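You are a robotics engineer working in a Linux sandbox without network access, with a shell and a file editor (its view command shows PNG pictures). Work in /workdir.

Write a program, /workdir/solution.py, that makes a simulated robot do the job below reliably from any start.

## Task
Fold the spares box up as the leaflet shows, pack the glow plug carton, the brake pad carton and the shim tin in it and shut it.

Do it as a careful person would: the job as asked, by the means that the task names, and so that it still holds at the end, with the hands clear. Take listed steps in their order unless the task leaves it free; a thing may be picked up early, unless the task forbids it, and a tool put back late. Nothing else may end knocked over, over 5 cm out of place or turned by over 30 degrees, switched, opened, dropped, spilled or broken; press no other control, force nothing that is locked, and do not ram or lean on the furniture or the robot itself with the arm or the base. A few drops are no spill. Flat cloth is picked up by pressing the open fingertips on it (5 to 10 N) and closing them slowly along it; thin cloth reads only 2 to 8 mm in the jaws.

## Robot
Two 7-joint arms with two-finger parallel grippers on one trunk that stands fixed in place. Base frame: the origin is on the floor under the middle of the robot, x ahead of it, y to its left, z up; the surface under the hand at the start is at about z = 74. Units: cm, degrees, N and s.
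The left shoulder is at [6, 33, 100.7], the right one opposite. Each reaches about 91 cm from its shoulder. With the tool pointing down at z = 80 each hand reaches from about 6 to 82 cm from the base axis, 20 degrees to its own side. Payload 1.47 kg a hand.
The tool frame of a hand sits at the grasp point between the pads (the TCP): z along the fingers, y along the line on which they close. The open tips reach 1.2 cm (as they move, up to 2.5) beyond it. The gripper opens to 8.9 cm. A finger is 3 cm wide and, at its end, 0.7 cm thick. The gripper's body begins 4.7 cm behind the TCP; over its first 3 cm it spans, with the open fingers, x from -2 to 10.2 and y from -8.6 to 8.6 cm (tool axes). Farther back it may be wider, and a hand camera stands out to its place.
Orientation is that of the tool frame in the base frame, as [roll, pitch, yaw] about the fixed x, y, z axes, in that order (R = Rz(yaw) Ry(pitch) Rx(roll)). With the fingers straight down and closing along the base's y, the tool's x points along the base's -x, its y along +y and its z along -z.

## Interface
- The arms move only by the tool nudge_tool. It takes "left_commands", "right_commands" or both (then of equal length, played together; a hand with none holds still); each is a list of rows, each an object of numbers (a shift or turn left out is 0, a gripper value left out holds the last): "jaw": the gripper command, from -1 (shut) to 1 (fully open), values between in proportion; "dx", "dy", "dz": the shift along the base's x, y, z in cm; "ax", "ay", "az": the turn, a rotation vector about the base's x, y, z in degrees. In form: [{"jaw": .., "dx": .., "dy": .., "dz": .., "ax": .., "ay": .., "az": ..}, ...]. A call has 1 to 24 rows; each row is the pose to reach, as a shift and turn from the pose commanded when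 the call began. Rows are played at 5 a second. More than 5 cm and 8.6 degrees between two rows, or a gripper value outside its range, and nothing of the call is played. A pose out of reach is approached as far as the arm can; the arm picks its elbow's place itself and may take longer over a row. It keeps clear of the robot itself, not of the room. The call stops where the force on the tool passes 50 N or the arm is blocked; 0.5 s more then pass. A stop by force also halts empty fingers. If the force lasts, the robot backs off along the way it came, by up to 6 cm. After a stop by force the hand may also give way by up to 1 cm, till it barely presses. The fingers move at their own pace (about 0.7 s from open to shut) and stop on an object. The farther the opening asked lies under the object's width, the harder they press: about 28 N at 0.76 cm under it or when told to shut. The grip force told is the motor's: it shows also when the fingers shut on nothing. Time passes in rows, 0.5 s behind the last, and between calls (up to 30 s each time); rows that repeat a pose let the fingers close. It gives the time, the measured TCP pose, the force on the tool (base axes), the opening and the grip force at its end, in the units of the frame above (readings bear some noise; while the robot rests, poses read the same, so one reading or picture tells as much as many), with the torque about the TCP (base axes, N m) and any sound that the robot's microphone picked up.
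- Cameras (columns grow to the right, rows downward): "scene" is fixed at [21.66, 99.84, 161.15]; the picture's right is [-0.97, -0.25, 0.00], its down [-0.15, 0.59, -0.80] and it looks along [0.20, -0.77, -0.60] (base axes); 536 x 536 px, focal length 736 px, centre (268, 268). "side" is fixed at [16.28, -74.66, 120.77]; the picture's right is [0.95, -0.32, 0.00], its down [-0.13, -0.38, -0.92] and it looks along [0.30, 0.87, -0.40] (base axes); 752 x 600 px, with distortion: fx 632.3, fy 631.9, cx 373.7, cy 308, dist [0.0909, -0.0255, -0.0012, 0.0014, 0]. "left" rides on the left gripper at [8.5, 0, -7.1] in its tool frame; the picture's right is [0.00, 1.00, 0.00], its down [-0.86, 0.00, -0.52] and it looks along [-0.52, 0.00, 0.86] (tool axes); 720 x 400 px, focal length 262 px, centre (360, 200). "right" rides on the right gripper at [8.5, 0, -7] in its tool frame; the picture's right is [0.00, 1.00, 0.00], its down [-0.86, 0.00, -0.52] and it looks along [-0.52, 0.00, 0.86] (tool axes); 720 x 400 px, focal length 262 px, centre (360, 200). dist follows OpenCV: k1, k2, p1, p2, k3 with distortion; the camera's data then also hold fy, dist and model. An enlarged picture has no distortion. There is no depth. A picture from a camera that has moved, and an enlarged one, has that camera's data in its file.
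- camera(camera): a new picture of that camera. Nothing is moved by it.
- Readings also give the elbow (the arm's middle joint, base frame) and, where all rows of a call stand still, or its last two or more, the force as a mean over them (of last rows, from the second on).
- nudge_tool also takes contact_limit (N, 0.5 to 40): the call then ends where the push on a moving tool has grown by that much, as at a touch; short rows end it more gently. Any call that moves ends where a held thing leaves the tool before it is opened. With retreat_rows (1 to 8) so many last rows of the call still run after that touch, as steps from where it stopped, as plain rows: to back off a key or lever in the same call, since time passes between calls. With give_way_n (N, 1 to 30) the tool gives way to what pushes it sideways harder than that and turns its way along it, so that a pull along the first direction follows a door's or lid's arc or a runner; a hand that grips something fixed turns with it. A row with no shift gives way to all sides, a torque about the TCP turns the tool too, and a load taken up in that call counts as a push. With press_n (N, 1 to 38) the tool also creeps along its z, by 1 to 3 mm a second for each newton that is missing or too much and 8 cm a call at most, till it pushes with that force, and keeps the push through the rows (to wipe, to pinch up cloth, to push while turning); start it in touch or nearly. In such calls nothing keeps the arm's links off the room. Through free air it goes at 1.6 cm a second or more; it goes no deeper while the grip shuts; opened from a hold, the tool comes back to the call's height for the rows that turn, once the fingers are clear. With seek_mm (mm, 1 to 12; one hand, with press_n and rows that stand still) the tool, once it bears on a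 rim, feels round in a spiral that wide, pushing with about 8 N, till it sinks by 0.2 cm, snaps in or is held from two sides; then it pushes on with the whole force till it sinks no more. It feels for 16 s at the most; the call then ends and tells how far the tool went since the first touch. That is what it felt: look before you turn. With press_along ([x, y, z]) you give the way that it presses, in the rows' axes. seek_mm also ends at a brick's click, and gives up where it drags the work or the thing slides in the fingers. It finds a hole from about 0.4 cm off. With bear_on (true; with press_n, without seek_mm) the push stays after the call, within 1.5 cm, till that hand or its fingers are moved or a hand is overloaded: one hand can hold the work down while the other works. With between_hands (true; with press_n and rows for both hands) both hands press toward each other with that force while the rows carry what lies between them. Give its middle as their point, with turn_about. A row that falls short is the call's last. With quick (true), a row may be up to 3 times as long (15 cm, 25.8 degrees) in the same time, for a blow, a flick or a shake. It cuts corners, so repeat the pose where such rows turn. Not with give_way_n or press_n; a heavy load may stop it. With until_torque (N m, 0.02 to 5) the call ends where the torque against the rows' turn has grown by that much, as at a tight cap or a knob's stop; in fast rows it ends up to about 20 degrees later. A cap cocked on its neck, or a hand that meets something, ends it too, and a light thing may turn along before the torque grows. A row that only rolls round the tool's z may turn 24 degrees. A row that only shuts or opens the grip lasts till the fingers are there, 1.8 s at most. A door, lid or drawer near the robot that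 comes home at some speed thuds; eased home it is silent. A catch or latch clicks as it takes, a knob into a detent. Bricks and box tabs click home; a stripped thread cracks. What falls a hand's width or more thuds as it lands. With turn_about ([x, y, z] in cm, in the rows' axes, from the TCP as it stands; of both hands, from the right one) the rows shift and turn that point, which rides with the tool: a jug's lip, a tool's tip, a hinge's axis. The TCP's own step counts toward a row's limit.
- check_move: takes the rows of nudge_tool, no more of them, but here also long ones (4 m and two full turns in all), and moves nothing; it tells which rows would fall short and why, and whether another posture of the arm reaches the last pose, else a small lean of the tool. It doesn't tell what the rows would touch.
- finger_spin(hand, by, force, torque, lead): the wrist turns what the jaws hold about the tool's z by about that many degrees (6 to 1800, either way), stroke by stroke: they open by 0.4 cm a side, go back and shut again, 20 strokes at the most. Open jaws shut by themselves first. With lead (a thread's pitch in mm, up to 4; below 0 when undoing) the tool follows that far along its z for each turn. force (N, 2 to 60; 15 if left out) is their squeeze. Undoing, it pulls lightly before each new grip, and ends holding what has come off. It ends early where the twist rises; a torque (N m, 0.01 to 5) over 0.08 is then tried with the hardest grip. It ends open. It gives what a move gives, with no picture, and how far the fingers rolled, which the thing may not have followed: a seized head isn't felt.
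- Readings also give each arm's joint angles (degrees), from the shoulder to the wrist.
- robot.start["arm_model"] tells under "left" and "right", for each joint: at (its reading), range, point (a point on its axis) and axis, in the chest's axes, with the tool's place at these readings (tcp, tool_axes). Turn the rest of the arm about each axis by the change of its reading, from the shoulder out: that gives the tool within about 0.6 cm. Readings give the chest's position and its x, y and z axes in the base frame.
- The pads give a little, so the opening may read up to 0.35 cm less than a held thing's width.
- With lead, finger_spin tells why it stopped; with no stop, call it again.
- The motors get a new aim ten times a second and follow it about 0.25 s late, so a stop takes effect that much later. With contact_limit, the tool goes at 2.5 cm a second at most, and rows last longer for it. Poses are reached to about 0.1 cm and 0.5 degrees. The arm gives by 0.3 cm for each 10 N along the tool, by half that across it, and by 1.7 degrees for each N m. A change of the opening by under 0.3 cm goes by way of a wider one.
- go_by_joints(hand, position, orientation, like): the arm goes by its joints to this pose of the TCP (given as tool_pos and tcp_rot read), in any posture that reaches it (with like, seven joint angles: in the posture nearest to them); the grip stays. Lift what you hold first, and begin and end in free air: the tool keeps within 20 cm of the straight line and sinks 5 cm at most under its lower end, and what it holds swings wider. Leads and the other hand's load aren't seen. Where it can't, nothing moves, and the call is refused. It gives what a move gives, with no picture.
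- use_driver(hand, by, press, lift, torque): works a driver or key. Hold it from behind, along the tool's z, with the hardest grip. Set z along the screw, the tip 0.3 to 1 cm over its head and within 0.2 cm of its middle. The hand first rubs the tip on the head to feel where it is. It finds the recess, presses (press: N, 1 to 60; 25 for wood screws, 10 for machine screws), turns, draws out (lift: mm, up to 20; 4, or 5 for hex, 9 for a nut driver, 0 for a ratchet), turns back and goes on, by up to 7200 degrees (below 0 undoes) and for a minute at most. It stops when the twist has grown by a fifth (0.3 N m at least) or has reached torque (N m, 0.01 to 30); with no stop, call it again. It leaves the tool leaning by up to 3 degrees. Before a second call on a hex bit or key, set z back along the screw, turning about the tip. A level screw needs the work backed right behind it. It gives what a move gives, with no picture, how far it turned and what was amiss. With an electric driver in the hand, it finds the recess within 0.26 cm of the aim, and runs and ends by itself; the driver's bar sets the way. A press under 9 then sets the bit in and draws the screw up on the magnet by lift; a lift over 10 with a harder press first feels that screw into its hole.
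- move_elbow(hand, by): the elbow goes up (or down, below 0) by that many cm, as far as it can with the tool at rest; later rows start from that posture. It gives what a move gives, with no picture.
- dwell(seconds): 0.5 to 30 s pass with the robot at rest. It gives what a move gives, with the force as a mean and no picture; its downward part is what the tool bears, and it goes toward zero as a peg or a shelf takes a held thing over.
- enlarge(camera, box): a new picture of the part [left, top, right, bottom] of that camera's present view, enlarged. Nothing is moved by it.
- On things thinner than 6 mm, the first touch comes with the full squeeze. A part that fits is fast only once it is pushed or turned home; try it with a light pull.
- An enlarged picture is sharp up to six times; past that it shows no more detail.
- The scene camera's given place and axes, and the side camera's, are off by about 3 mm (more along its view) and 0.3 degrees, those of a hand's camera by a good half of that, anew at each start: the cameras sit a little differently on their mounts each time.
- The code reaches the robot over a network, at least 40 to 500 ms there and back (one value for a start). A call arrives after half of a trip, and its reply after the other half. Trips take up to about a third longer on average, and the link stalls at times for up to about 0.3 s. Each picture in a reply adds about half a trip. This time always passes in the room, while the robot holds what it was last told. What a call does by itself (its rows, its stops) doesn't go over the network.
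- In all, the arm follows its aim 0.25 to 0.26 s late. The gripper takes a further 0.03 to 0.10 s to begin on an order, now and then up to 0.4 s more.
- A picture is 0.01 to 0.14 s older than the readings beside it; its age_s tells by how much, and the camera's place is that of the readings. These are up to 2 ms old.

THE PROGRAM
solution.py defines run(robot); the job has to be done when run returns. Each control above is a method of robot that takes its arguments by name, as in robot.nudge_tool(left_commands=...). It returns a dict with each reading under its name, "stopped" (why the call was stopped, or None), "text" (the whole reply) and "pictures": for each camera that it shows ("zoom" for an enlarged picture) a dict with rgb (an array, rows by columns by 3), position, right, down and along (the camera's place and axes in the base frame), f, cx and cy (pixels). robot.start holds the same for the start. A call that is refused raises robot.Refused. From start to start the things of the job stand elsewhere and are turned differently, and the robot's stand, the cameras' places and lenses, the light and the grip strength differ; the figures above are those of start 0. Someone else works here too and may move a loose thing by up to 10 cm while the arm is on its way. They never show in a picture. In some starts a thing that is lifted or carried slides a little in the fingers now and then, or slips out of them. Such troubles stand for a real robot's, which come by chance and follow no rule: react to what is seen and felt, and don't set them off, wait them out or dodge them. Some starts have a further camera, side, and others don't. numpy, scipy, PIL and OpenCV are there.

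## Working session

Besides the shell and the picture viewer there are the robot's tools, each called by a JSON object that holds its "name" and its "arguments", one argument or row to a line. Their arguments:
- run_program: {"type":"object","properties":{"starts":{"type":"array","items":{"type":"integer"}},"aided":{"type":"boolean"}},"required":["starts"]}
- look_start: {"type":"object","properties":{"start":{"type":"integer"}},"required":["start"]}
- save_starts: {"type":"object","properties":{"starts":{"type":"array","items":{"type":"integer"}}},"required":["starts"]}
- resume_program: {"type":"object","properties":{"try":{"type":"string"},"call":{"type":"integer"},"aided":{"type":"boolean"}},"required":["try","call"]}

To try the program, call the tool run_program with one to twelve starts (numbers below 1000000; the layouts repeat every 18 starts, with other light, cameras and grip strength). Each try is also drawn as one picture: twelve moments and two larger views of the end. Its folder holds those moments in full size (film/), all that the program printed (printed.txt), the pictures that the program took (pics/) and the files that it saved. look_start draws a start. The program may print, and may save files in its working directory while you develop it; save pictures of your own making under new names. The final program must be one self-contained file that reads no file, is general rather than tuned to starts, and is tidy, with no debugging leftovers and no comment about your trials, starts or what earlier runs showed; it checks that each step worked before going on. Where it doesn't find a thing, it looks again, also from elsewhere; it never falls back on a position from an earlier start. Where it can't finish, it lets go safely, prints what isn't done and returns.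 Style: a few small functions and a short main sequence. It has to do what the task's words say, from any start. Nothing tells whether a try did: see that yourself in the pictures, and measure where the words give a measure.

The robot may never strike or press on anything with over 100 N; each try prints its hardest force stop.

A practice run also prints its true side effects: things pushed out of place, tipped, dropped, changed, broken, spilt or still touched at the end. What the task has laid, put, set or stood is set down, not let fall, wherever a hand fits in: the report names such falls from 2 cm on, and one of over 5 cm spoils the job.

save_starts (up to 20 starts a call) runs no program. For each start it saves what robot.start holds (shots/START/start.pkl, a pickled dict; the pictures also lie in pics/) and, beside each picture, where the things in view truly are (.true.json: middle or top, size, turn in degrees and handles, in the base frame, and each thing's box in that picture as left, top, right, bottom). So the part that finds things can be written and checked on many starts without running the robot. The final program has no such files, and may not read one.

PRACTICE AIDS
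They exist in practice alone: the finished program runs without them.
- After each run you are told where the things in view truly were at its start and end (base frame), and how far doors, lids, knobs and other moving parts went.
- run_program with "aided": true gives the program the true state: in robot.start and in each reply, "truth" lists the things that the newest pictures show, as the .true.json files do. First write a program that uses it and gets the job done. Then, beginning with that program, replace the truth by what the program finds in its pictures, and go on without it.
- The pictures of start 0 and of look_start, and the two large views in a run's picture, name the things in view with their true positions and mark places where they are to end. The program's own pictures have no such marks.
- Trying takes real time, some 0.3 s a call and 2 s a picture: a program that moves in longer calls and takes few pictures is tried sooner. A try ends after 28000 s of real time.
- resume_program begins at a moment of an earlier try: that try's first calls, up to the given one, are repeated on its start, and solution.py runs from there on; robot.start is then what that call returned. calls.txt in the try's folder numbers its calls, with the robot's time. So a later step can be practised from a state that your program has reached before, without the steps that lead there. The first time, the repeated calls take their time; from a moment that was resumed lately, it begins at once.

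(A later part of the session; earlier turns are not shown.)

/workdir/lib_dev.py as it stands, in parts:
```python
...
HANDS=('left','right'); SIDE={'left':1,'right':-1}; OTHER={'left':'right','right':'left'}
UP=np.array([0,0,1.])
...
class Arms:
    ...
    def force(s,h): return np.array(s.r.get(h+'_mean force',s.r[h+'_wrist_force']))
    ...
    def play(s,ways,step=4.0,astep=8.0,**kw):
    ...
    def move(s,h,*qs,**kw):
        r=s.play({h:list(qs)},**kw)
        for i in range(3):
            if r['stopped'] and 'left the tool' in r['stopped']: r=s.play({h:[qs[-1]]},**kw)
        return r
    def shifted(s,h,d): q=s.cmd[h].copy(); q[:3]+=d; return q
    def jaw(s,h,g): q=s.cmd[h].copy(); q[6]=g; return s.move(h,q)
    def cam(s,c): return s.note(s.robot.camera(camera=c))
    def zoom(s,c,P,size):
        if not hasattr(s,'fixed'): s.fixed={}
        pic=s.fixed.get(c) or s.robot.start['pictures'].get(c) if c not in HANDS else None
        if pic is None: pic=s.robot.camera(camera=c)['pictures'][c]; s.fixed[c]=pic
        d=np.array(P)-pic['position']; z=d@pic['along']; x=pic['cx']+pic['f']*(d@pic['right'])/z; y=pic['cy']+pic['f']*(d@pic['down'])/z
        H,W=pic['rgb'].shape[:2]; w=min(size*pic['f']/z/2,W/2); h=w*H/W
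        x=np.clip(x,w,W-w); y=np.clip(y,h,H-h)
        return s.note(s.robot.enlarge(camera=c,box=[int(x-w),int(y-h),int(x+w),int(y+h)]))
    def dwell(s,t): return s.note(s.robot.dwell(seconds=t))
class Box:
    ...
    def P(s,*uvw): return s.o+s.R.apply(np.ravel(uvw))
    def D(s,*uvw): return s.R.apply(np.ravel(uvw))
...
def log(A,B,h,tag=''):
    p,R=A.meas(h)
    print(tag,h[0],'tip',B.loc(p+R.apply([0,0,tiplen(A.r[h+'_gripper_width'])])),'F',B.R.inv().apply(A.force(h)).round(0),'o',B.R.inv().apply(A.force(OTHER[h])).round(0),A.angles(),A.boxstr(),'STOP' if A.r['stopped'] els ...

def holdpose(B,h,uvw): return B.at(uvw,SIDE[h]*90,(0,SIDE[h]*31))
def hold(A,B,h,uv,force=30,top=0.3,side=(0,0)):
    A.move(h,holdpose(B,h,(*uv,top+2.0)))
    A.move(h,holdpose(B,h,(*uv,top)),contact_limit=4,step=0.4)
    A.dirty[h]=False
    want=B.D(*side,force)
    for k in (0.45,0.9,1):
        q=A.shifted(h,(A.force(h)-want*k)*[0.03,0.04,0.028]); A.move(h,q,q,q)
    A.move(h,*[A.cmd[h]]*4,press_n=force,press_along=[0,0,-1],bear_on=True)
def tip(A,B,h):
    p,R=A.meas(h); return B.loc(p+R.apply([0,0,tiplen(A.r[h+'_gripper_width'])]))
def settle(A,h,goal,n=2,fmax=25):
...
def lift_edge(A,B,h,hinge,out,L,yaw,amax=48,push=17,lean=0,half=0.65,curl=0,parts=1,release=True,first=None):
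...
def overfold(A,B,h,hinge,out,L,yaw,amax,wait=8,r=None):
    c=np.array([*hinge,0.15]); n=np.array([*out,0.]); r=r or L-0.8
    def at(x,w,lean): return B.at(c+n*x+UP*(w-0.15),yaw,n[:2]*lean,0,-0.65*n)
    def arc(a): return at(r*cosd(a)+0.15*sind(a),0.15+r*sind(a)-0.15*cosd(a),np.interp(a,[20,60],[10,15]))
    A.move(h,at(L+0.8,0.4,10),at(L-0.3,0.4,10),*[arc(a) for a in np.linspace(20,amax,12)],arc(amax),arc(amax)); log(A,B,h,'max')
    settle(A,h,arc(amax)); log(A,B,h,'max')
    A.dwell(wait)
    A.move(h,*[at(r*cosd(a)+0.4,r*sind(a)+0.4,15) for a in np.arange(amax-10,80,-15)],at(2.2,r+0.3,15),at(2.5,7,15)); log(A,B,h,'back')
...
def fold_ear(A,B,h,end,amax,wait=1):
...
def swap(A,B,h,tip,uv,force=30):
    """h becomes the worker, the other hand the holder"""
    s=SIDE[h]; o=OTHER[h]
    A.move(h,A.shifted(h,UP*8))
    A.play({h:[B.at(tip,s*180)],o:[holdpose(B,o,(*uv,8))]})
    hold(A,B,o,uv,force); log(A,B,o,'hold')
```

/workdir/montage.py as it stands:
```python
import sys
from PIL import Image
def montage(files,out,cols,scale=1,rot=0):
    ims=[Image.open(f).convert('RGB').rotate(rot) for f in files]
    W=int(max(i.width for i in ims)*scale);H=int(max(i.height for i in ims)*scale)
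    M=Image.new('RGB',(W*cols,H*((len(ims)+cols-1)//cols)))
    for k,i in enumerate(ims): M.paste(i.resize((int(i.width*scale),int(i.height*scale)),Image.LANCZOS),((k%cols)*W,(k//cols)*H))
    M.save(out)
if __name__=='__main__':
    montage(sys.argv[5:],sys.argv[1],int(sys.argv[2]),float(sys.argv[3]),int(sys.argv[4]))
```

{"name": "resume_program", "arguments": {
  "try": "024_start0",
  "call": 80,
  "aided": true
}}

```text
start 0: the program ran to its end; ended at 202 s after 29 calls; force stops 3, the hardest at 58 N; side effects: spares box is still touched; picture: runs/025_start0/film.png
truly, at the start (base frame, cm): spares box middle [42.0, -3.0, 74.1], turned -86.0 degrees; glow plug carton middle [30.9, 18.3, 74.9], turned -6.0 degrees; spares box inside top [42.2, -3.0, 74.3], turned -86.0 degrees; brake pad carton middle [39.6, 17.0, 74.9], turned -138.0 degrees; shim tin middle [38.9, -19.8, 74.9], turned -121.0 degrees; spares box right side middle [42.7, -12.8, 74.1], turned to 0.0 degrees (shut 90.0, open 0.0); spares box right back ear middle [52.0, -12.1, 74.1], turned to 0.0 degrees (shut 90.0, open 0.0); spares box right front ear middle [33.2, -13.4, 74.1], turned to -0.0 degrees (shut 90.0, open 0.0); spares box back wall middle [51.3, -2.4, 74.1], turned to -0.0 degrees (shut 90.0, open 0.0); spares box front wall middle [32.7, -3.7, 74.1], turned to -0.0 degrees (shut 90.0, open 0.0); spares box wall top middle [30.3, -3.8, 74.1], turned to -0.0 degrees (shut 90.0, open 0.0); spares box right lid wing middle [61.0, -10.5, 74.1], turned to 0.0 degrees (shut 90.0, open 0.0); spares box inner wall middle [27.8, -4.0, 74.1], turned to 0.0 degrees (shut 90.0, open 0.0); spares box lid middle [60.1, -1.8, 74.1], turned to 0.0 degrees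 (shut 90.0, open 0.0); spares box left side middle [41.4, 6.8, 74.1], turned to 0.0 degrees (shut 90.0, open 0.0); spares box left back ear middle [50.6, 7.4, 74.1], turned to 0.0 degrees (shut 90.0, open 0.0)
truly, at the end (base frame, cm): spares box middle [43.1, -3.2, 74.1], turned -85.0 degrees; glow plug carton middle [30.9, 18.3, 74.9], turned -6.0 degrees; spares box inside top [43.2, -3.2, 74.3], turned -85.0 degrees; brake pad carton middle [39.6, 17.0, 74.9], turned -138.0 degrees; shim tin middle [38.9, -19.8, 74.9], turned -121.0 degrees; spares box left back ear middle [49.3, 3.0, 76.7], turned to 90.6 degrees (shut 90.0, open 0.0); spares box inner wall middle [35.4, -3.9, 79.3], turned to 22.7 degrees (shut 90.0, open 0.0); spares box left side middle [42.4, 4.8, 76.3], turned to 80.6 degrees (shut 90.0, open 0.0); spares box wall top middle [33.5, -4.1, 77.8], turned to 70.4 degrees (shut 90.0, open 0.0); spares box back wall middle [52.4, -2.4, 74.1], turned to 0.0 degrees (shut 90.0, open 0.0); spares box front wall middle [34.6, -4.0, 75.9], turned to 52.1 degrees (shut 90.0, open 0.0); spares box left front ear middle [35.7, 1.5, 76.7], turned to 88.2 degrees (shut 90.0, open 0.0); spares box right front ear middle [36.8, -9.1, 76.7], turned to 90.5 degrees (shut 90.0, open 0.0); spares box right back ear middle [50.4, -8.2, 76.7], turned to 89.6 degrees (shut 90.0, open 0.0); spares box right side middle [43.8, -11.2, 76.3], turned to 80.5 degrees (shut 90.0, open 0.0); spares box lid middle [61.1, -1.6, 74.2], turned to 0.0 degrees (shut 90.0, open 0.0)
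truly, parts that move: spares box right side turns from 90 (shut) to 0 (open) degrees: 0 at the start, 0 to 90.3 on the way, 80.5 at the end; spares box right back ear turns from 90 (shut) to 0 (open) degrees: 0 at the start, 0 to 89.8 on the way, 89.6 at the end; spares box right front ear turns from 90 (shut) to 0 (open) degrees: -0 at the start, -0 to 116 on the way, 90.5 at the end; spares box back wall turns from 90 (shut) to 0 (open) degrees: -0 at the start, -0 to 0.3 on the way, 0 at the end; spares box front wall turns from 90 (shut) to 0 (open) degrees: -0 at the start, -0.2 to 93.1 on the way, 52.1 at the end; spares box wall top turns from 90 (shut) to 0 (open) degrees: -0 at the start, -0 to 120.6 on the way, 70.4 at the end; spares box right lid wing turns from 90 (shut) to 0 (open) degrees: 0 at the start, 0 to 0 on the way, 0 at the end; spares box inner wall turns from 90 (shut) to 0 (open) degrees: 0 at the start, 0 to 51.7 on the way, 22.7 at the end
43.3,-3.1 -85 
(-9.5, 1.6) r tip [-10.13  -0.1    1.64] F [-4.  0.  2.] o [ 1.  3. 32.] FW=4 WT=114 box 43.3,-3.1 -85 
(-9.5, 1.2) r tip [-10.12  -0.1    1.26] F [-3. -1.  4.] o [ 1.  2. 32.] LF=90 FW=-0 WT=120 box 43.3,-3.1 -85 
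back r tip [-15.01   0.04   6.81] F [-1. -0. -0.] o [ 0.  2. 31.] LF=89 FW=4 WT=70 IW=25 box 43.3,-3.1 -85 
(-11.7, 0.35) r tip [-9.17 -0.01  1.35] F [-0. -0. -1.] o [ 0.  2. 32.]  box 43.3,-3.1 -85 
(-11.2, 1.2) r tip [-8.87  0.02  2.17] F [-3.  2. -2.] o [ 1.  3. 32.] FW=11 box 43.3,-3.2 -85 
(-10.7, 2.3) r tip [-8.4  -0.02  3.19] F [-5.  1. -2.] o [ 1.  1. 31.] FW=24 WT=73 box 43.3,-3.2 -85 
(-9.9, 3.1) r tip [-7.71 -0.04  4.07] F [-6. -0.  2.] o [ 1.  0. 32.] FW=38 WT=77 box 43.3,-3.2 -85 
(-8.9, 3.5) r tip [-6.92 -0.02  4.66] F [-13.  -3.   9.] o [ 1.  2. 32.] LF=92 RF=92 FW=50 WT=85 IW=23 box 43.3,-3.2 -85 
(-7.1, 3.7) r tip [-4.76 -0.01  4.98] F [-3. -0.  3.] o [ 2.  2. 31.] LF=115 RF=116 FW=92 WT=62 IW=17 box 43.3,-3.2 -85 
(-7.1, 3.7) r tip [-5.51  0.01  4.76] F [-2. -1.  4.] o [ 0.  1. 32.]  box 43.3,-3.2 -85 
(-7.1, 3.2) r tip [-5.6   0.04  4.51] F [-9. -3. 15.] o [ 1.  1. 31.] LS=82 RS=82 LF=113 RF=113 WT=57 IW=28 box 43.3,-3.1 -85 
(-7.2, 2.3) r tip [-5.43  0.07  4.59] F [-10. -11.  40.] o [ 4.  1. 31.] IW=32 box 43.3,-3.1 -85 
SHORT right stopped in row 2 (right hand): the force on the tool passed its limit at 50 N (the reading []
(-7.2, 1.8) r tip [-5.32  0.13  4.85] F [-2. -1.  6.] o [-2.  3.  5.] LS=84 RS=84 LF=110 RF=110 WT=65 IW=22 box 43.4,-3.1 -85 STOP
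SHORT right stopped in row 7 (right hand): the force on the tool passed its limit at 57 N (the reading []
(-7.25, 1.6) r tip [-5.46  0.16  4.81] F [-2. -2.  7.] o [-2.  1.  2.] LS=86 RS=86 LF=100 RF=102 FW=77 WT=81 box 43.7,-3.0 -85 STOP
SHORT right stopped in row 8 (right hand): the force on the tool passed its limit at 58 N (the reading []
(-6.8, 1.4) r tip [-5.37  0.28  4.53] F [0. 0. 4.] o [0. 0. 1.] LS=90 RS=90 LF=93 FW=75 WT=88 box 43.7,-3.0 -85 STOP
elbow: [13.74, -27.8, 129.02]
right joints allow a turn about the tool's z of: [220.0, -170.0]
chest position: [0.01, 0.02, 100.72]
chest axes: [[1.0, 0.0001, 0.0], [-0.0001, 1.0, 0.0], [0.0, 0.0, 1.0]]
stops so far: 3, the hardest at 58 N
stopped in row 8 (right hand): the force on the tool passed its limit at 58 N (the readings are from after the stop); the commanded pose is now the measured one
end r tip [-6.96  0.21  7.67] F [ 0. -1. -0.] o [0. 0. 1.] LS=81 RS=80 LF=88 RF=91 FW=52 WT=70 box 43.1,-3.2 -85
```

```bash
cd /workdir
cat >> lib_dev.py <<'E'
def precurl(A,B,h):
    s=SIDE[h]
    def lead(u,w,lean=15): return B.at((u,0,w),s*90,(-lean,0),0,(0.65,0,0))
    A.move(h,lead(-17,4),lead(-17,0.5))
    for ps in [[(-15.3,0.5),(-13.5,1.0),(-12.3,1.6),(-11.3,2.3)],[(-10.2,3.0)],[(-8.8,3.0),(-8.2,2.3)],[(-8.3,1.45)]]:
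        A.move(h,*[lead(*p) for p in ps],lead(*ps[-1]),step=0.5); log(A,B,h,'curl')
    A.dwell(5)
    A.move(h,lead(-9,3),lead(-12,4.5),lead(-14.5,7)); log(A,B,h,'back')
def front(A,B,h):
    s=SIDE[h]
    def at(u,w,lean,gap): return B.at((u,0,w),s*90,(-lean,0),gap,(-gap/2,0,0))
    A.move(h,at(-13.3,7,20,5.5),at(-13.3,0.35,20,5.5))
    for ps in [[(-11.7,0.35,20,5.5),(-11.2,1.2,20,5.5),(-10.7,2.3,20,5.5)],[(-9.9,3.1,20,5.5),(-8.9,3.5,20,5.5)],[(-7.1,3.7,22,5.5)],[(-7.1,3.7,25,3.8)],
              [(-7.1,3.2,15,3.5)],[(-7.2,2.3,5,3)],[(-7.2,1.8,0,2.2)],[(-7.25,1.6,0,1.4)],[(-6.8,1.4,0,0)],[(-6.8,0.6,0,0)]]:
        A.move(h,*[at(*p) for p in ps],at(*ps[-1]),step=0.5); log(A,B,h,'fw')
        if np.linalg.norm(A.force(h))>30 or A.r['stopped']: break
    A.move(h,at(-8.3,1.6,0,3),at(-8.3,8,0,3)); log(A,B,h,'end')
E
python3 - <<'E'
s=open('/workdir/lib_dev.py').read()
s=s.replace("'o',B.R.inv().apply(A.force(OTHER[h])).round(0),","")
open('/workdir/lib_dev.py','w').write(s)
E
cat > exp.py <<'E'

def run(robot):
    A=Arms(robot); B=Box(A)
    A.play({h:[B.at((0,SIDE[h]*16,10),SIDE[h]*135)] for h in HANDS})
    for h in ('right','left'):
        s=SIDE[h]; o=OTHER[h]; B=Box(A)
        swap(A,B,h,(2,s*13.3,8),(1,-s*2.5),32)
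        lift_edge(A,B,h,(2,s*7.6),(0,s),4.25,s*180)
        B=Box(A)
        overfold(A,B,h,(2,s*7.6),(0,s),4.25,s*180,150,wait=12)
        A.cam(o)
    for h in ('left','right'):
        s=SIDE[h]; o=OTHER[h]; B=Box(A)
        if h=='right': swap(A,B,h,(-9,s*13,8),(3.4,-s*2.5),32)
        fold_ear(A,B,h,1,163)
        fold_ear(A,B,h,-1,163)
        A.move(h,B.at((-9,s*13,8),s*180))
        A.cam(o)
    A.move(h,B.at((-17,0,7),s*90))
    B=Box(A)
    lift_edge(A,B,h,(-11.8,0),(-1,0),4.25,s*90,amax=70,push=19,first=10,parts=1)
    B=Box(A); precurl(A,B,h)
    B=Box(A); front(A,B,h)
    A.zoom('side',B.P(-3,0,2),30)
E
cat lib_dev.py exp.py > solution.py
```

```text
(no output)
```

{"name": "run_program", "arguments": {
  "starts": [0],
  "aided": true
}}

```text
start 0: the program ran to its end; ended at 205 s after 98 calls; force stops 0; side effects: spares box is still touched; picture: runs/026_start0/film.png
truly, at the start (base frame, cm): spares box middle [42.0, -3.0, 74.1], turned -86.0 degrees; glow plug carton middle [30.9, 18.3, 74.9], turned -6.0 degrees; spares box inside top [42.2, -3.0, 74.3], turned -86.0 degrees; brake pad carton middle [39.6, 17.0, 74.9], turned -138.0 degrees; shim tin middle [38.9, -19.8, 74.9], turned -121.0 degrees; spares box right side middle [42.7, -12.8, 74.1], turned to 0.0 degrees (shut 90.0, open 0.0); spares box right back ear middle [52.0, -12.1, 74.1], turned to 0.0 degrees (shut 90.0, open 0.0); spares box right front ear middle [33.2, -13.4, 74.1], turned to -0.0 degrees (shut 90.0, open 0.0); spares box back wall middle [51.3, -2.4, 74.1], turned to -0.0 degrees (shut 90.0, open 0.0); spares box front wall middle [32.7, -3.7, 74.1], turned to -0.0 degrees (shut 90.0, open 0.0); spares box wall top middle [30.3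, -3.8, 74.1], turned to -0.0 degrees (shut 90.0, open 0.0); spares box right lid wing middle [61.0, -10.5, 74.1], turned to 0.0 degrees (shut 90.0, open 0.0); spares box inner wall middle [27.8, -4.0, 74.1], turned to 0.0 degrees (shut 90.0, open 0.0); spares box lid middle [60.1, -1.8, 74.1], turned to 0.0 degrees (shut 90.0, open 0.0); spares box left side middle [41.4, 6.8, 74.1], turned to 0.0 degrees (shut 90.0, open 0.0); spares box left back ear middle [50.6, 7.4, 74.1], turned to 0.0 degrees (shut 90.0, open 0.0)
truly, at the end (base frame, cm): spares box middle [43.3, -3.2, 74.1], turned -86.0 degrees; glow plug carton middle [30.9, 18.3, 74.9], turned -6.0 degrees; spares box inside top [43.5, -3.2, 74.3], turned -86.0 degrees; brake pad carton middle [39.6, 17.0, 74.9], turned -138.0 degrees; shim tin middle [38.9, -19.8, 74.9], turned -121.0 degrees; spares box left back ear middle [49.8, 2.5, 76.3], turned to 89.7 degrees (shut 90.0, open 0.0); spares box left side middle [42.8, 4.5, 76.3], turned to 88.3 degrees (shut 90.0, open 0.0); spares box inner wall middle [35.1, -3.8, 79.3], turned to 6.2 degrees (shut 90.0, open 0.0); spares box back wall middle [52.6, -2.5, 74.1], turned to 0.3 degrees (shut 90.0, open 0.0); spares box wall top middle [33.4, -3.9, 77.6], turned to 81.5 degrees (shut 90.0, open 0.0); spares box front wall middle [34.7, -3.8, 75.7], turned to 46.5 degrees (shut 90.0, open 0.0); spares box left front ear middle [36.2, 1.3, 76.4], turned to 90.5 degrees (shut 90.0, open 0.0); spares box right front ear middle [36.8, -8.6, 76.3], turned to 88.7 degrees (shut 90.0, open 0.0); spares box right back ear middle [50.5, -7.9, 76.3], turned to 89.9 degrees (shut 90.0, open 0.0); spares box right side middle [43.9, -10.8, 76.3], turned to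 89.4 degrees (shut 90.0, open 0.0); spares box lid middle [61.4, -1.9, 74.2], turned to -0.3 degrees (shut 90.0, open 0.0)
truly, parts that move: spares box right side turns from 90 (shut) to 0 (open) degrees: 0 at the start, 0 to 149.2 on the way, 89.4 at the end; spares box right back ear turns from 90 (shut) to 0 (open) degrees: 0 at the start, -39.8 to 164.9 on the way, 89.9 at the end; spares box right front ear turns from 90 (shut) to 0 (open) degrees: -0 at the start, -39.8 to 165.6 on the way, 88.7 at the end; spares box back wall turns from 90 (shut) to 0 (open) degrees: -0 at the start, -0 to 0.3 on the way, 0.3 at the end; spares box front wall turns from 90 (shut) to 0 (open) degrees: -0 at the start, -0.2 to 85.4 on the way, 46.5 at the end; spares box wall top turns from 90 (shut) to 0 (open) degrees: -0 at the start, -0 to 139.1 on the way, 81.5 at the end; spares box right lid wing turns from 90 (shut) to 0 (open) degrees: 0 at the start, 0 to 0 on the way, 0 at the end; spares box inner wall turns from 90 (shut) to 0 (open) degrees: 0 at the start, -9.3 to 51.3 on the way, 6.2 at the end
-15 box 42.4,-3.2 -86 
ear l tip [7.   7.09 1.45] F [1. 0. 0.] LS=90 LB=114 box 42.4,-3.2 -86 
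pinch l tip [4.89 7.08 1.4 ] F [0. 1. 0.] LB=162 box 42.4,-3.2 -86 
back l tip [9.52 7.45 6.98] F [ 0. -0. -0.] LS=87 LB=90 box 42.4,-3.1 -86 
ear l tip [-6.96  7.15  1.39] F [-1.  0.  0.] LS=90 LF=114 box 42.4,-3.1 -86 
pinch l tip [-4.75  7.16  1.47] F [-0.  2.  2.] LF=162 box 42.5,-3.1 -86 
back l tip [-9.39  7.72  6.96] F [ 0. -0.  0.] LS=88 LF=90 box 42.5,-3.1 -86 
hold l tip [3.45 2.41 1.  ] F [-7.  5. 31.]  box 42.3,-3.3 -86 
ear r tip [ 7.1  -7.01  1.15] F [1. 0. 0.] RB=108 box 42.4,-3.3 -86 
pinch r tip [ 5.02 -7.12  1.18] F [ 2. -2.  1.] RS=97 RB=165 box 42.4,-3.3 -86 
back r tip [ 9.49 -7.5   6.73] F [ 1. -1.  0.] RS=89 RB=90 box 42.4,-3.3 -86 
ear r tip [-6.95 -7.14  1.22] F [-0.  1.  1.] RF=116 box 42.4,-3.3 -86 
SHORT right stopped in row 6 (right hand): the held thing left the tool; the commanded pose is now the []
pinch r tip [-4.99 -7.25  1.3 ] F [-2. -4. -0.] RS=92 RF=166 box 42.5,-3.2 -86 
back r tip [-9.36 -7.34  6.69] F [-1.  1. -0.] RS=89 RF=92 box 42.4,-3.2 -87 
edge r tip [-16.83  -0.05   0.02] F [-10.  -3.   9.]  box 42.5,-3.2 -87 
lift 70 give 0.61 r tip [-14.09  -0.25   3.87] F [-8. -5.  8.] WT=17 IW=49 box 42.8,-3.3 -87 
rel r tip [-18.21  -0.05   4.53] F [ 1.  1. -0.] WT=4 IW=20 box 42.8,-3.3 -87 
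curl r tip [-12.22  -0.08   2.46] F [-7. -0.  2.] FW=20 WT=40 IW=51 box 42.8,-3.3 -87 
curl r tip [-11.21  -0.06   3.19] F [-10.  -2.   6.] FW=32 WT=53 IW=42 box 42.8,-3.3 -87 
curl r tip [-9.88  0.02  2.85] F [-24.  -6.  22.] LF=92 FW=33 WT=128 IW=-9 box 43.1,-3.2 -87 
curl r tip [-8.94 -0.05  1.55] F [-1. -0.  4.] LF=100 RF=100 FW=6 WT=139 IW=18 box 43.4,-3.2 -86 
back r tip [-15.41   0.04   7.31] F [ 1. -0.  1.] LF=90 RF=92 FW=10 WT=81 IW=6 box 43.4,-3.2 -86 
fw r tip [-8.35 -0.09  3.52] F [-2. -0. -0.] FW=27 box 43.3,-3.2 -86 
fw r tip [-6.75 -0.06  4.8 ] F [-5. -1.  5.] FW=49 WT=104 box 43.3,-3.2 -86 
fw r tip [-5.16  0.05  5.45] F [-9. -2. 13.] LF=105 RF=102 FW=68 WT=108 IW=-6 box 43.3,-3.2 -86 
fw r tip [-5.53  0.06  5.02] F [-3.  1.  4.] LF=109 RF=98 FW=80 WT=98 IW=-1 box 43.3,-3.2 -86 
fw r tip [-5.59  0.01  4.2 ] F [-2. -1.  4.] LS=91 LF=112 RF=102 FW=85 box 43.3,-3.2 -86 
fw r tip [-5.24  0.01  4.04] F [ 1. -3. 20.] RF=94 WT=94 IW=8 box 43.3,-3.2 -86 
fw r tip [-5.03  0.04  4.06] F [ 6. -7. 30.] RF=92 WT=89 IW=15 box 43.3,-3.2 -86 
end r tip [-6.85  0.11  8.1 ] F [-1. -1.  0.] LS=88 LF=90 RF=89 FW=46 WT=82 IW=6 box 43.3,-3.2 -86
```

```bash
cd /workdir
sed -n 72,90p runs/026_start0/calls.txt | tr '\n' ';'
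python3 - <<'E'
s=open('/workdir/lib_dev.py').read()
a=s.index('def hold('); b=s.index('def tip(')
new='''def hold(A,B,h,uv,force=30,top=0.3,side=(0,0)):
    A.move(h,holdpose(B,h,(*uv,top+2.0)))
    A.move(h,holdpose(B,h,(*uv,top)),contact_limit=4,step=0.4)
    A.move(h,*[A.cmd[h]]*4,press_n=force*0.6,press_along=[0,0,-1],bear_on=True)
    brace(A,B,h,force,side)
def brace(A,B,h,force,side):
    for k in range(2):
        q=A.shifted(h,(A.force(h)-B.D(*side,0))*[0.04,0.055,0])
        A.move(h,*[q]*4,press_n=force,press_along=[0,0,-1],bear_on=True)
'''
s=s[:a]+new+s[b:]
s=s[:s.index('def precurl')]+'''def raise_front(A,B,h):
    s=SIDE[h]
    def lead(u,w,lean): return B.at((u,0,w),s*180,(-lean,0),0,(1.55,0,0))
    A.move(h,lead(-17.2,4.5,6),lead(-17.2,0.45,6))
    for ps in [[(-15,0.45,6),(-13.3,0.55,8)],[(-12.4,0.6,8)],[(-11.6,1.2,10)],[(-10.7,1.9,12)],[(-9.3,2.7,12)],[(-8,3.2,10),(-6.9,3.4,8)]]:
        A.move(h,*[lead(*p) for p in ps],lead(*ps[-1]),step=0.5); log(A,B,h,'raise')
    A.dwell(5)
    A.move(h,lead(-9,3.6,10),lead(-13,5,15)); log(A,B,h,'back')
def roll(A,B,h):
    s=SIDE[h]
    def lead(u,w,lean=15): return B.at((u,0,w),s*90,(-lean,0),0,(0.65,0,0))
    A.move(h,lead(-13,5))
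    for ps in [[(-10.5,5.2),(-7.5,6.1)],[(-6,6.4)],[(-4.6,6.1)],[(-3.3,5.0)],[(-3.1,3.8)],[(-3.3,2.7)]]:
        A.move(h,*[lead(*p) for p in ps],lead(*ps[-1]),step=0.5); log(A,B,h,'roll')
        if np.linalg.norm(A.force(h))>30 or A.r['stopped']: break
    A.dwell(5)
    A.move(h,lead(-3.5,5),lead(-5,7),lead(-8,8.5)); log(A,B,h,'back')
def front(A,B,h):
    s=SIDE[h]
    def at(u,w,lean,gap): return B.at((u,0,w),s*90,(-lean,0),gap,(-gap/2,0,0))
    A.move(h,at(-11.3,8,22,6),at(-11.3,2.6,22,6))
    for ps in [[(-9.5,2.9,22,6),(-8.3,3.5,24,6)],[(-7.1,3.9,26,6)],[(-7.1,3.9,27,4)],
              [(-7.1,3.2,18,3.6)],[(-7.2,2.3,8,3)],[(-7.2,1.8,0,2.2)],[(-7.25,1.6,0,1.4)],[(-6.8,1.4,0,0)],[(-6.8,0.6,0,0)]]:
        A.move(h,*[at(*p) for p in ps],at(*ps[-1]),step=0.5); log(A,B,h,'fw')
        if np.linalg.norm(A.force(h))>30 or A.r['stopped']: break
    A.move(h,at(-8.3,1.6,0,3),at(-8.3,8,0,3)); log(A,B,h,'end')
'''
open('/workdir/lib_dev.py','w').write(s)
E
cat > exp.py <<'E'

def run(robot):
    A=Arms(robot); A.cam('left'); A.cam('side'); B=Box(A)
    h='right'; s=-1; o='left'
    brace(A,B,o,34,(4,0)); log(A,B,o,'hold')
    B=Box(A); raise_front(A,B,h)
    B=Box(A); roll(A,B,h)
    B=Box(A); front(A,B,h)
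    A.zoom('side',B.P(-3,0,2),30)
E
cat lib_dev.py exp.py > solution.py
```

```text
72 157.3 s nudge_tool;73 157.4 s camera;74 160.5 s nudge_tool;75 161.8 s nudge_tool;76 163.4 s nudge_tool;77 164.4 s nudge_tool;78 166.4 s nudge_tool;79 167.6 s nudge_tool;80 172.0 s nudge_tool;81 173.9 s nudge_tool;82 175.3 s nudge_tool;83 178.9 s nudge_tool;84 180.3 s nudge_tool;85 182.1 s nudge_tool;86 183.2 s nudge_tool;87 188.8 s dwell;88 190.0 s nudge_tool;89 192.2 s nudge_tool;90 194.8 s nudge_tool;
```

{"name": "resume_program", "arguments": {
  "try": "026_start0",
  "call": 81,
  "aided": true
}}

```text
start 0: the program ran to its end; ended at 234 s after 36 calls; force stops 0; side effects: spares box is still touched; picture: runs/027_start0/film.png
truly, at the start (base frame, cm): spares box middle [42.0, -3.0, 74.1], turned -86.0 degrees; glow plug carton middle [30.9, 18.3, 74.9], turned -6.0 degrees; spares box inside top [42.2, -3.0, 74.3], turned -86.0 degrees; brake pad carton middle [39.6, 17.0, 74.9], turned -138.0 degrees; shim tin middle [38.9, -19.8, 74.9], turned -121.0 degrees; spares box right side middle [42.7, -12.8, 74.1], turned to 0.0 degrees (shut 90.0, open 0.0); spares box right back ear middle [52.0, -12.1, 74.1], turned to 0.0 degrees (shut 90.0, open 0.0); spares box right front ear middle [33.2, -13.4, 74.1], turned to -0.0 degrees (shut 90.0, open 0.0); spares box back wall middle [51.3, -2.4, 74.1], turned to -0.0 degrees (shut 90.0, open 0.0); spares box front wall middle [32.7, -3.7, 74.1], turned to -0.0 degrees (shut 90.0, open 0.0); spares box wall top middle [30.3, -3.8, 74.1], turned to -0.0 degrees (shut 90.0, open 0.0); spares box right lid wing middle [61.0, -10.5, 74.1], turned to 0.0 degrees (shut 90.0, open 0.0); spares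 box inner wall middle [27.8, -4.0, 74.1], turned to 0.0 degrees (shut 90.0, open 0.0); spares box lid middle [60.1, -1.8, 74.1], turned to 0.0 degrees (shut 90.0, open 0.0); spares box left side middle [41.4, 6.8, 74.1], turned to 0.0 degrees (shut 90.0, open 0.0); spares box left back ear middle [50.6, 7.4, 74.1], turned to 0.0 degrees (shut 90.0, open 0.0)
truly, at the end (base frame, cm): spares box middle [42.8, -3.3, 74.1], turned -86.0 degrees; glow plug carton middle [30.9, 18.3, 74.9], turned -6.0 degrees; spares box inside top [43.0, -3.3, 74.3], turned -86.0 degrees; brake pad carton middle [39.6, 17.0, 74.9], turned -138.0 degrees; shim tin middle [38.9, -19.8, 74.9], turned -121.0 degrees; spares box left back ear middle [49.3, 2.4, 76.3], turned to 89.7 degrees (shut 90.0, open 0.0); spares box inner wall middle [34.9, -3.8, 79.6], turned to 32.1 degrees (shut 90.0, open 0.0); spares box left side middle [42.3, 4.4, 76.3], turned to 88.3 degrees (shut 90.0, open 0.0); spares box wall top middle [33.1, -3.9, 77.9], turned to 55.4 degrees (shut 90.0, open 0.0); spares box back wall middle [52.1, -2.7, 74.2], turned to 0.4 degrees (shut 90.0, open 0.0); spares box front wall middle [34.3, -3.8, 75.9], turned to 52.4 degrees (shut 90.0, open 0.0); spares box right front ear middle [36.3, -8.7, 76.3], turned to 89.2 degrees (shut 90.0, open 0.0); spares box left front ear middle [35.6, 1.3, 76.4], turned to 89.2 degrees (shut 90.0, open 0.0); spares box right back ear middle [49.9, -8.1, 76.3], turned to 89.9 degrees (shut 90.0, open 0.0); spares box right side middle [43.3, -10.9, 76.3], turned to 89.4 degrees (shut 90.0, open 0.0); spares box lid middle [60.9, -2.1, 74.2], turned to -0.4 degrees (shut 90.0, open 0.0)
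truly, parts that move: spares box right side turns from 90 (shut) to 0 (open) degrees: 0 at the start, 0 to 149.2 on the way, 89.4 at the end; spares box right back ear turns from 90 (shut) to 0 (open) degrees: 0 at the start, -39.8 to 164.9 on the way, 89.9 at the end; spares box right front ear turns from 90 (shut) to 0 (open) degrees: -0 at the start, -39.8 to 165.6 on the way, 89.2 at the end; spares box back wall turns from 90 (shut) to 0 (open) degrees: -0 at the start, -0 to 0.4 on the way, 0.4 at the end; spares box front wall turns from 90 (shut) to 0 (open) degrees: -0 at the start, -0.2 to 90.8 on the way, 52.4 at the end; spares box wall top turns from 90 (shut) to 0 (open) degrees: -0 at the start, -0 to 98.1 on the way, 55.4 at the end; spares box right lid wing turns from 90 (shut) to 0 (open) degrees: 0 at the start, 0 to 0 on the way, 0 at the end; spares box inner wall turns from 90 (shut) to 0 (open) degrees: 0 at the start, 0 to 62.8 on the way, 32.1 at the end
hold l tip [3.6  2.62 1.01] F [ 2.  0. 35.] LS=88 RS=89 LF=90 RF=92 LB=90 RB=90 WT=4 IW=20 box 42.8,-3.3 -87 
raise r tip [-14.79   0.08   0.59] F [-2.  0.  1.] FW=7 WT=16 IW=43 box 42.8,-3.3 -87 
raise r tip [-13.92  -0.05   0.46] F [-3. -0.  1.] FW=12 WT=17 IW=46 box 42.8,-3.3 -87 
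raise r tip [-13.35  -0.06   0.98] F [-8. -2.  1.] FW=17 box 42.8,-3.3 -87 
raise r tip [-12.38   0.     1.64] F [-5. -1.  1.] FW=37 WT=12 IW=29 box 42.8,-3.3 -87 
raise r tip [-10.83   0.09   2.58] F [-4. -0.  0.] FW=60 WT=9 IW=23 box 42.8,-3.3 -87 
raise r tip [-8.73  0.02  3.28] F [-7.  2. -1.] FW=91 WT=7 box 42.8,-3.3 -87 
back r tip [-14.27   0.12   4.77] F [-0.  0.  0.] FW=51 box 42.8,-3.3 -86 
roll r tip [-8.22  0.03  6.04] F [-0.  0. -0.] FW=81 box 42.8,-3.3 -86 
roll r tip [-6.68  0.05  6.43] F [-1. -1.  0.] FW=90 IW=24 box 42.8,-3.3 -86 
roll r tip [-5.32  0.11  6.12] F [-3. -0.  3.] LF=92 WT=19 IW=43 box 42.8,-3.3 -86 
roll r tip [-4.    0.17  5.17] F [-2.  1.  3.] LF=95 RF=95 WT=42 IW=47 box 42.8,-3.3 -86 
roll r tip [-3.59  0.19  4.04] F [-0.  1.  4.] WT=64 box 42.8,-3.3 -86 
roll r tip [-3.77  0.25  2.94] F [ 0. -1.  5.] LF=89 RF=90 FW=87 WT=91 IW=43 box 42.8,-3.3 -86 
back r tip [-8.66  0.04  8.32] F [ 0. -1.  1.] FW=52 WT=52 IW=24 box 42.8,-3.3 -86 
fw r tip [-5.47 -0.04  4.98] F [-1.  0.  0.] FW=75 box 42.8,-3.3 -86 
fw r tip [-4.42 -0.06  5.36] F [-3. -0. -1.] FW=91 box 42.8,-3.3 -86 
fw r tip [-5.36 -0.06  4.97] F [-3. -0. -1.] LF=96 RF=96 box 42.8,-3.3 -86 
fw r tip [-5.48  0.15  4.08] F [-4. -0.  2.] LF=93 RF=93 WT=66 IW=27 box 42.8,-3.3 -86 
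SHORT right stopped in row 4 (right hand): the held thing left the tool; the commanded pose is now the []
fw r tip [-5.79  0.04  2.58] F [-1.  0.  3.] LF=91 RF=91 FW=89 WT=91 IW=38 box 42.8,-3.3 -86 
fw r tip [-6.14  0.06  1.96] F [-3. -0.  7.] LS=90 FW=91 WT=98 IW=53 box 42.8,-3.3 -86 
fw r tip [-6.32  0.06  1.9 ] F [ 1. -2.  9.] LF=90 FW=89 IW=60 box 42.8,-3.3 -86 
fw r tip [-6.38  0.04  1.91] F [ 3. -2. 13.] WT=96 IW=62 box 42.8,-3.3 -86 
fw r tip [-6.38  0.05  1.91] F [-3. -8. 30.]  box 42.8,-3.3 -86 
end r tip [-6.81 -0.1   7.82] F [-1.  0. -0.] LS=88 FW=52 WT=55 IW=32 box 42.8,-3.3 -86
```

```bash
cd /workdir
tail -12 runs/027_start0/calls.txt | tr '\n' ';'
cat > exp.py <<'E'

def run(robot):
    A=Arms(robot); A.cam('left'); A.cam('right'); B=Box(A)
    h='right'
    print(A.r['right_gripper_width'],A.r['right_gripper_force']); log(A,B,h)
    A.zoom('side',B.P(-6,0,2),18); A.zoom('scene',B.P(-6,0,2),24); A.zoom('left',B.P(-6,-2,2),14)
E
cat lib_dev.py exp.py > solution.py
```

```text
106 222.6 s nudge_tool;107 224.0 s nudge_tool;108 225.2 s nudge_tool;109 227.1 s nudge_tool;110 228.1 s nudge_tool;111 229.3 s nudge_tool;112 230.3 s nudge_tool;113 231.3 s nudge_tool;114 232.5 s nudge_tool;115 233.8 s nudge_tool;116 233.9 s camera;117 234.1 s enlarge;
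```

{"name": "resume_program", "arguments": {
  "try": "027_start0",
  "call": 114,
  "aided": true
}}

```text
start 0: the program ran to its end; ended at 234 s after 8 calls; force stops 0; side effects: spares box is still touched; spares box front is still touched; spares box inner is still touched; picture: runs/028_start0/film.png
truly, at the start (base frame, cm): spares box middle [42.0, -3.0, 74.1], turned -86.0 degrees; glow plug carton middle [30.9, 18.3, 74.9], turned -6.0 degrees; spares box inside top [42.2, -3.0, 74.3], turned -86.0 degrees; brake pad carton middle [39.6, 17.0, 74.9], turned -138.0 degrees; shim tin middle [38.9, -19.8, 74.9], turned -121.0 degrees; spares box right side middle [42.7, -12.8, 74.1], turned to 0.0 degrees (shut 90.0, open 0.0); spares box right back ear middle [52.0, -12.1, 74.1], turned to 0.0 degrees (shut 90.0, open 0.0); spares box right front ear middle [33.2, -13.4, 74.1], turned to -0.0 degrees (shut 90.0, open 0.0); spares box back wall middle [51.3, -2.4, 74.1], turned to -0.0 degrees (shut 90.0, open 0.0); spares box front wall middle [32.7, -3.7, 74.1], turned to -0.0 degrees (shut 90.0, open 0.0); spares box wall top middle [30.3, -3.8, 74.1], turned to -0.0 degrees (shut 90.0, open 0.0); spares box right lid wing middle [61.0, -10.5, 74.1], turned to 0.0 degrees (shut 90.0, open 0.0); spares box inner wall middle [27.8, -4.0, 74.1], turned to 0.0 degrees (shut 90.0, open 0.0); spares box lid middle [60.1, -1.8, 74.1], turned to 0.0 degrees (shut 90.0, open 0.0); spares box left side middle [41.4, 6.8, 74.1], turned to 0.0 degrees (shut 90.0, open 0.0); spares box left back ear middle [50.6, 7.4, 74.1], turned to 0.0 degrees (shut 90.0, open 0.0)
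truly, at the end (base frame, cm): spares box middle [42.8, -3.3, 74.1], turned -86.0 degrees; glow plug carton middle [30.9, 18.3, 74.9], turned -6.0 degrees; spares box inside top [43.0, -3.3, 74.3], turned -86.0 degrees; brake pad carton middle [39.6, 17.0, 74.9], turned -138.0 degrees; shim tin middle [38.9, -19.8, 74.9], turned -121.0 degrees; spares box wall top middle [35.9, -3.7, 78.4], turned to 95.3 degrees (shut 90.0, open 0.0); spares box inner wall middle [37.1, -3.7, 76.4], turned to 63.2 degrees (shut 90.0, open 0.0); spares box front wall middle [35.6, -3.8, 76.3], turned to 88.5 degrees (shut 90.0, open 0.0); spares box left back ear middle [49.3, 2.3, 76.3], turned to 89.7 degrees (shut 90.0, open 0.0); spares box left side middle [42.3, 4.3, 76.3], turned to 90.2 degrees (shut 90.0, open 0.0); spares box left front ear middle [35.7, 1.2, 76.3], turned to 89.5 degrees (shut 90.0, open 0.0); spares box right front ear middle [36.3, -8.7, 76.3], turned to 89.5 degrees (shut 90.0, open 0.0); spares box back wall middle [52.1, -2.7, 74.1], turned to 0.4 degrees (shut 90.0, open 0.0); spares box right back ear middle [50.0, -8.0, 76.3], turned to 89.9 degrees (shut 90.0, open 0.0); spares box right side middle [43.3, -10.9, 76.3], turned to 90.2 degrees (shut 90.0, open 0.0); spares box lid middle [60.9, -2.1, 74.2], turned to -0.3 degrees (shut 90.0, open 0.0)
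truly, parts that move: spares box right side turns from 90 (shut) to 0 (open) degrees: 0 at the start, 0 to 90.2 on the way, 90.2 at the end; spares box right back ear turns from 90 (shut) to 0 (open) degrees: 0 at the start, 0 to 89.9 on the way, 89.9 at the end; spares box right front ear turns from 90 (shut) to 0 (open) degrees: -0 at the start, -0 to 95.5 on the way, 89.5 at the end; spares box back wall turns from 90 (shut) to 0 (open) degrees: -0 at the start, -0 to 0.4 on the way, 0.4 at the end; spares box front wall turns from 90 (shut) to 0 (open) degrees: -0 at the start, -0 to 90.8 on the way, 88.5 at the end; spares box wall top turns from 90 (shut) to 0 (open) degrees: -0 at the start, -0 to 98.1 on the way, 95.3 at the end; spares box right lid wing turns from 90 (shut) to 0 (open) degrees: 0 at the start, 0 to 0 on the way, 0 at the end; spares box inner wall turns from 90 (shut) to 0 (open) degrees: 0 at the start, 0 to 63.2 on the way, 63.2 at the end
1.92 28.2
 r tip [-6.4   0.06  1.93] F [-3. -7. 31.] LS=90 RS=90 LF=90 RF=90 LB=90 RB=90 FW=88 WT=96 IW=63 box 42.8,-3.3 -86
```

```bash
cd /workdir && ls runs/028_start0/pics/*.png | tail -8; python3 montage.py tmp/a.png 2 1 0 $(ls runs/028_start0/pics/*zoom.png | tail -3) $(ls runs/028_start0/pics/*right.png | tail -1)
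```

```text
runs/028_start0/pics/145_left.png
runs/028_start0/pics/146_right.png
runs/028_start0/pics/147_side.png
runs/028_start0/pics/148_zoom.png
runs/028_start0/pics/149_scene.png
runs/028_start0/pics/150_zoom.png
runs/028_start0/pics/151_left.png
runs/028_start0/pics/152_zoom.png
```

View /workdir/tmp/a.png

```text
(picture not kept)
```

```bash
cd /workdir
cat > exp.py <<'E'

def run(robot):
    A=Arms(robot); A.cam('left'); A.cam('side'); B=Box(A)
    h='right'; A.cmd[h][6]=0; A.dirty[h]=False
    for dz in (0.8,0.3,0.2,0.2,0.2,-0.3,-0.3,-0.3,-0.3):
        q=A.shifted(h,UP*dz); A.move(h,q,q,q); log(A,B,h,f"{dz} w={A.r['right_gripper_width']}")
    print([l for l in A.r['text'].split('\n') if 'joint' not in l and 'chest' not in l][-6:])
    A.jaw(h,3); A.move(h,A.shifted(h,UP*7)); log(A,B,h)
    A.zoom('side',B.P(-3,0,2),26)
E
cat lib_dev.py exp.py > solution.py
```

```text
(no output)
```

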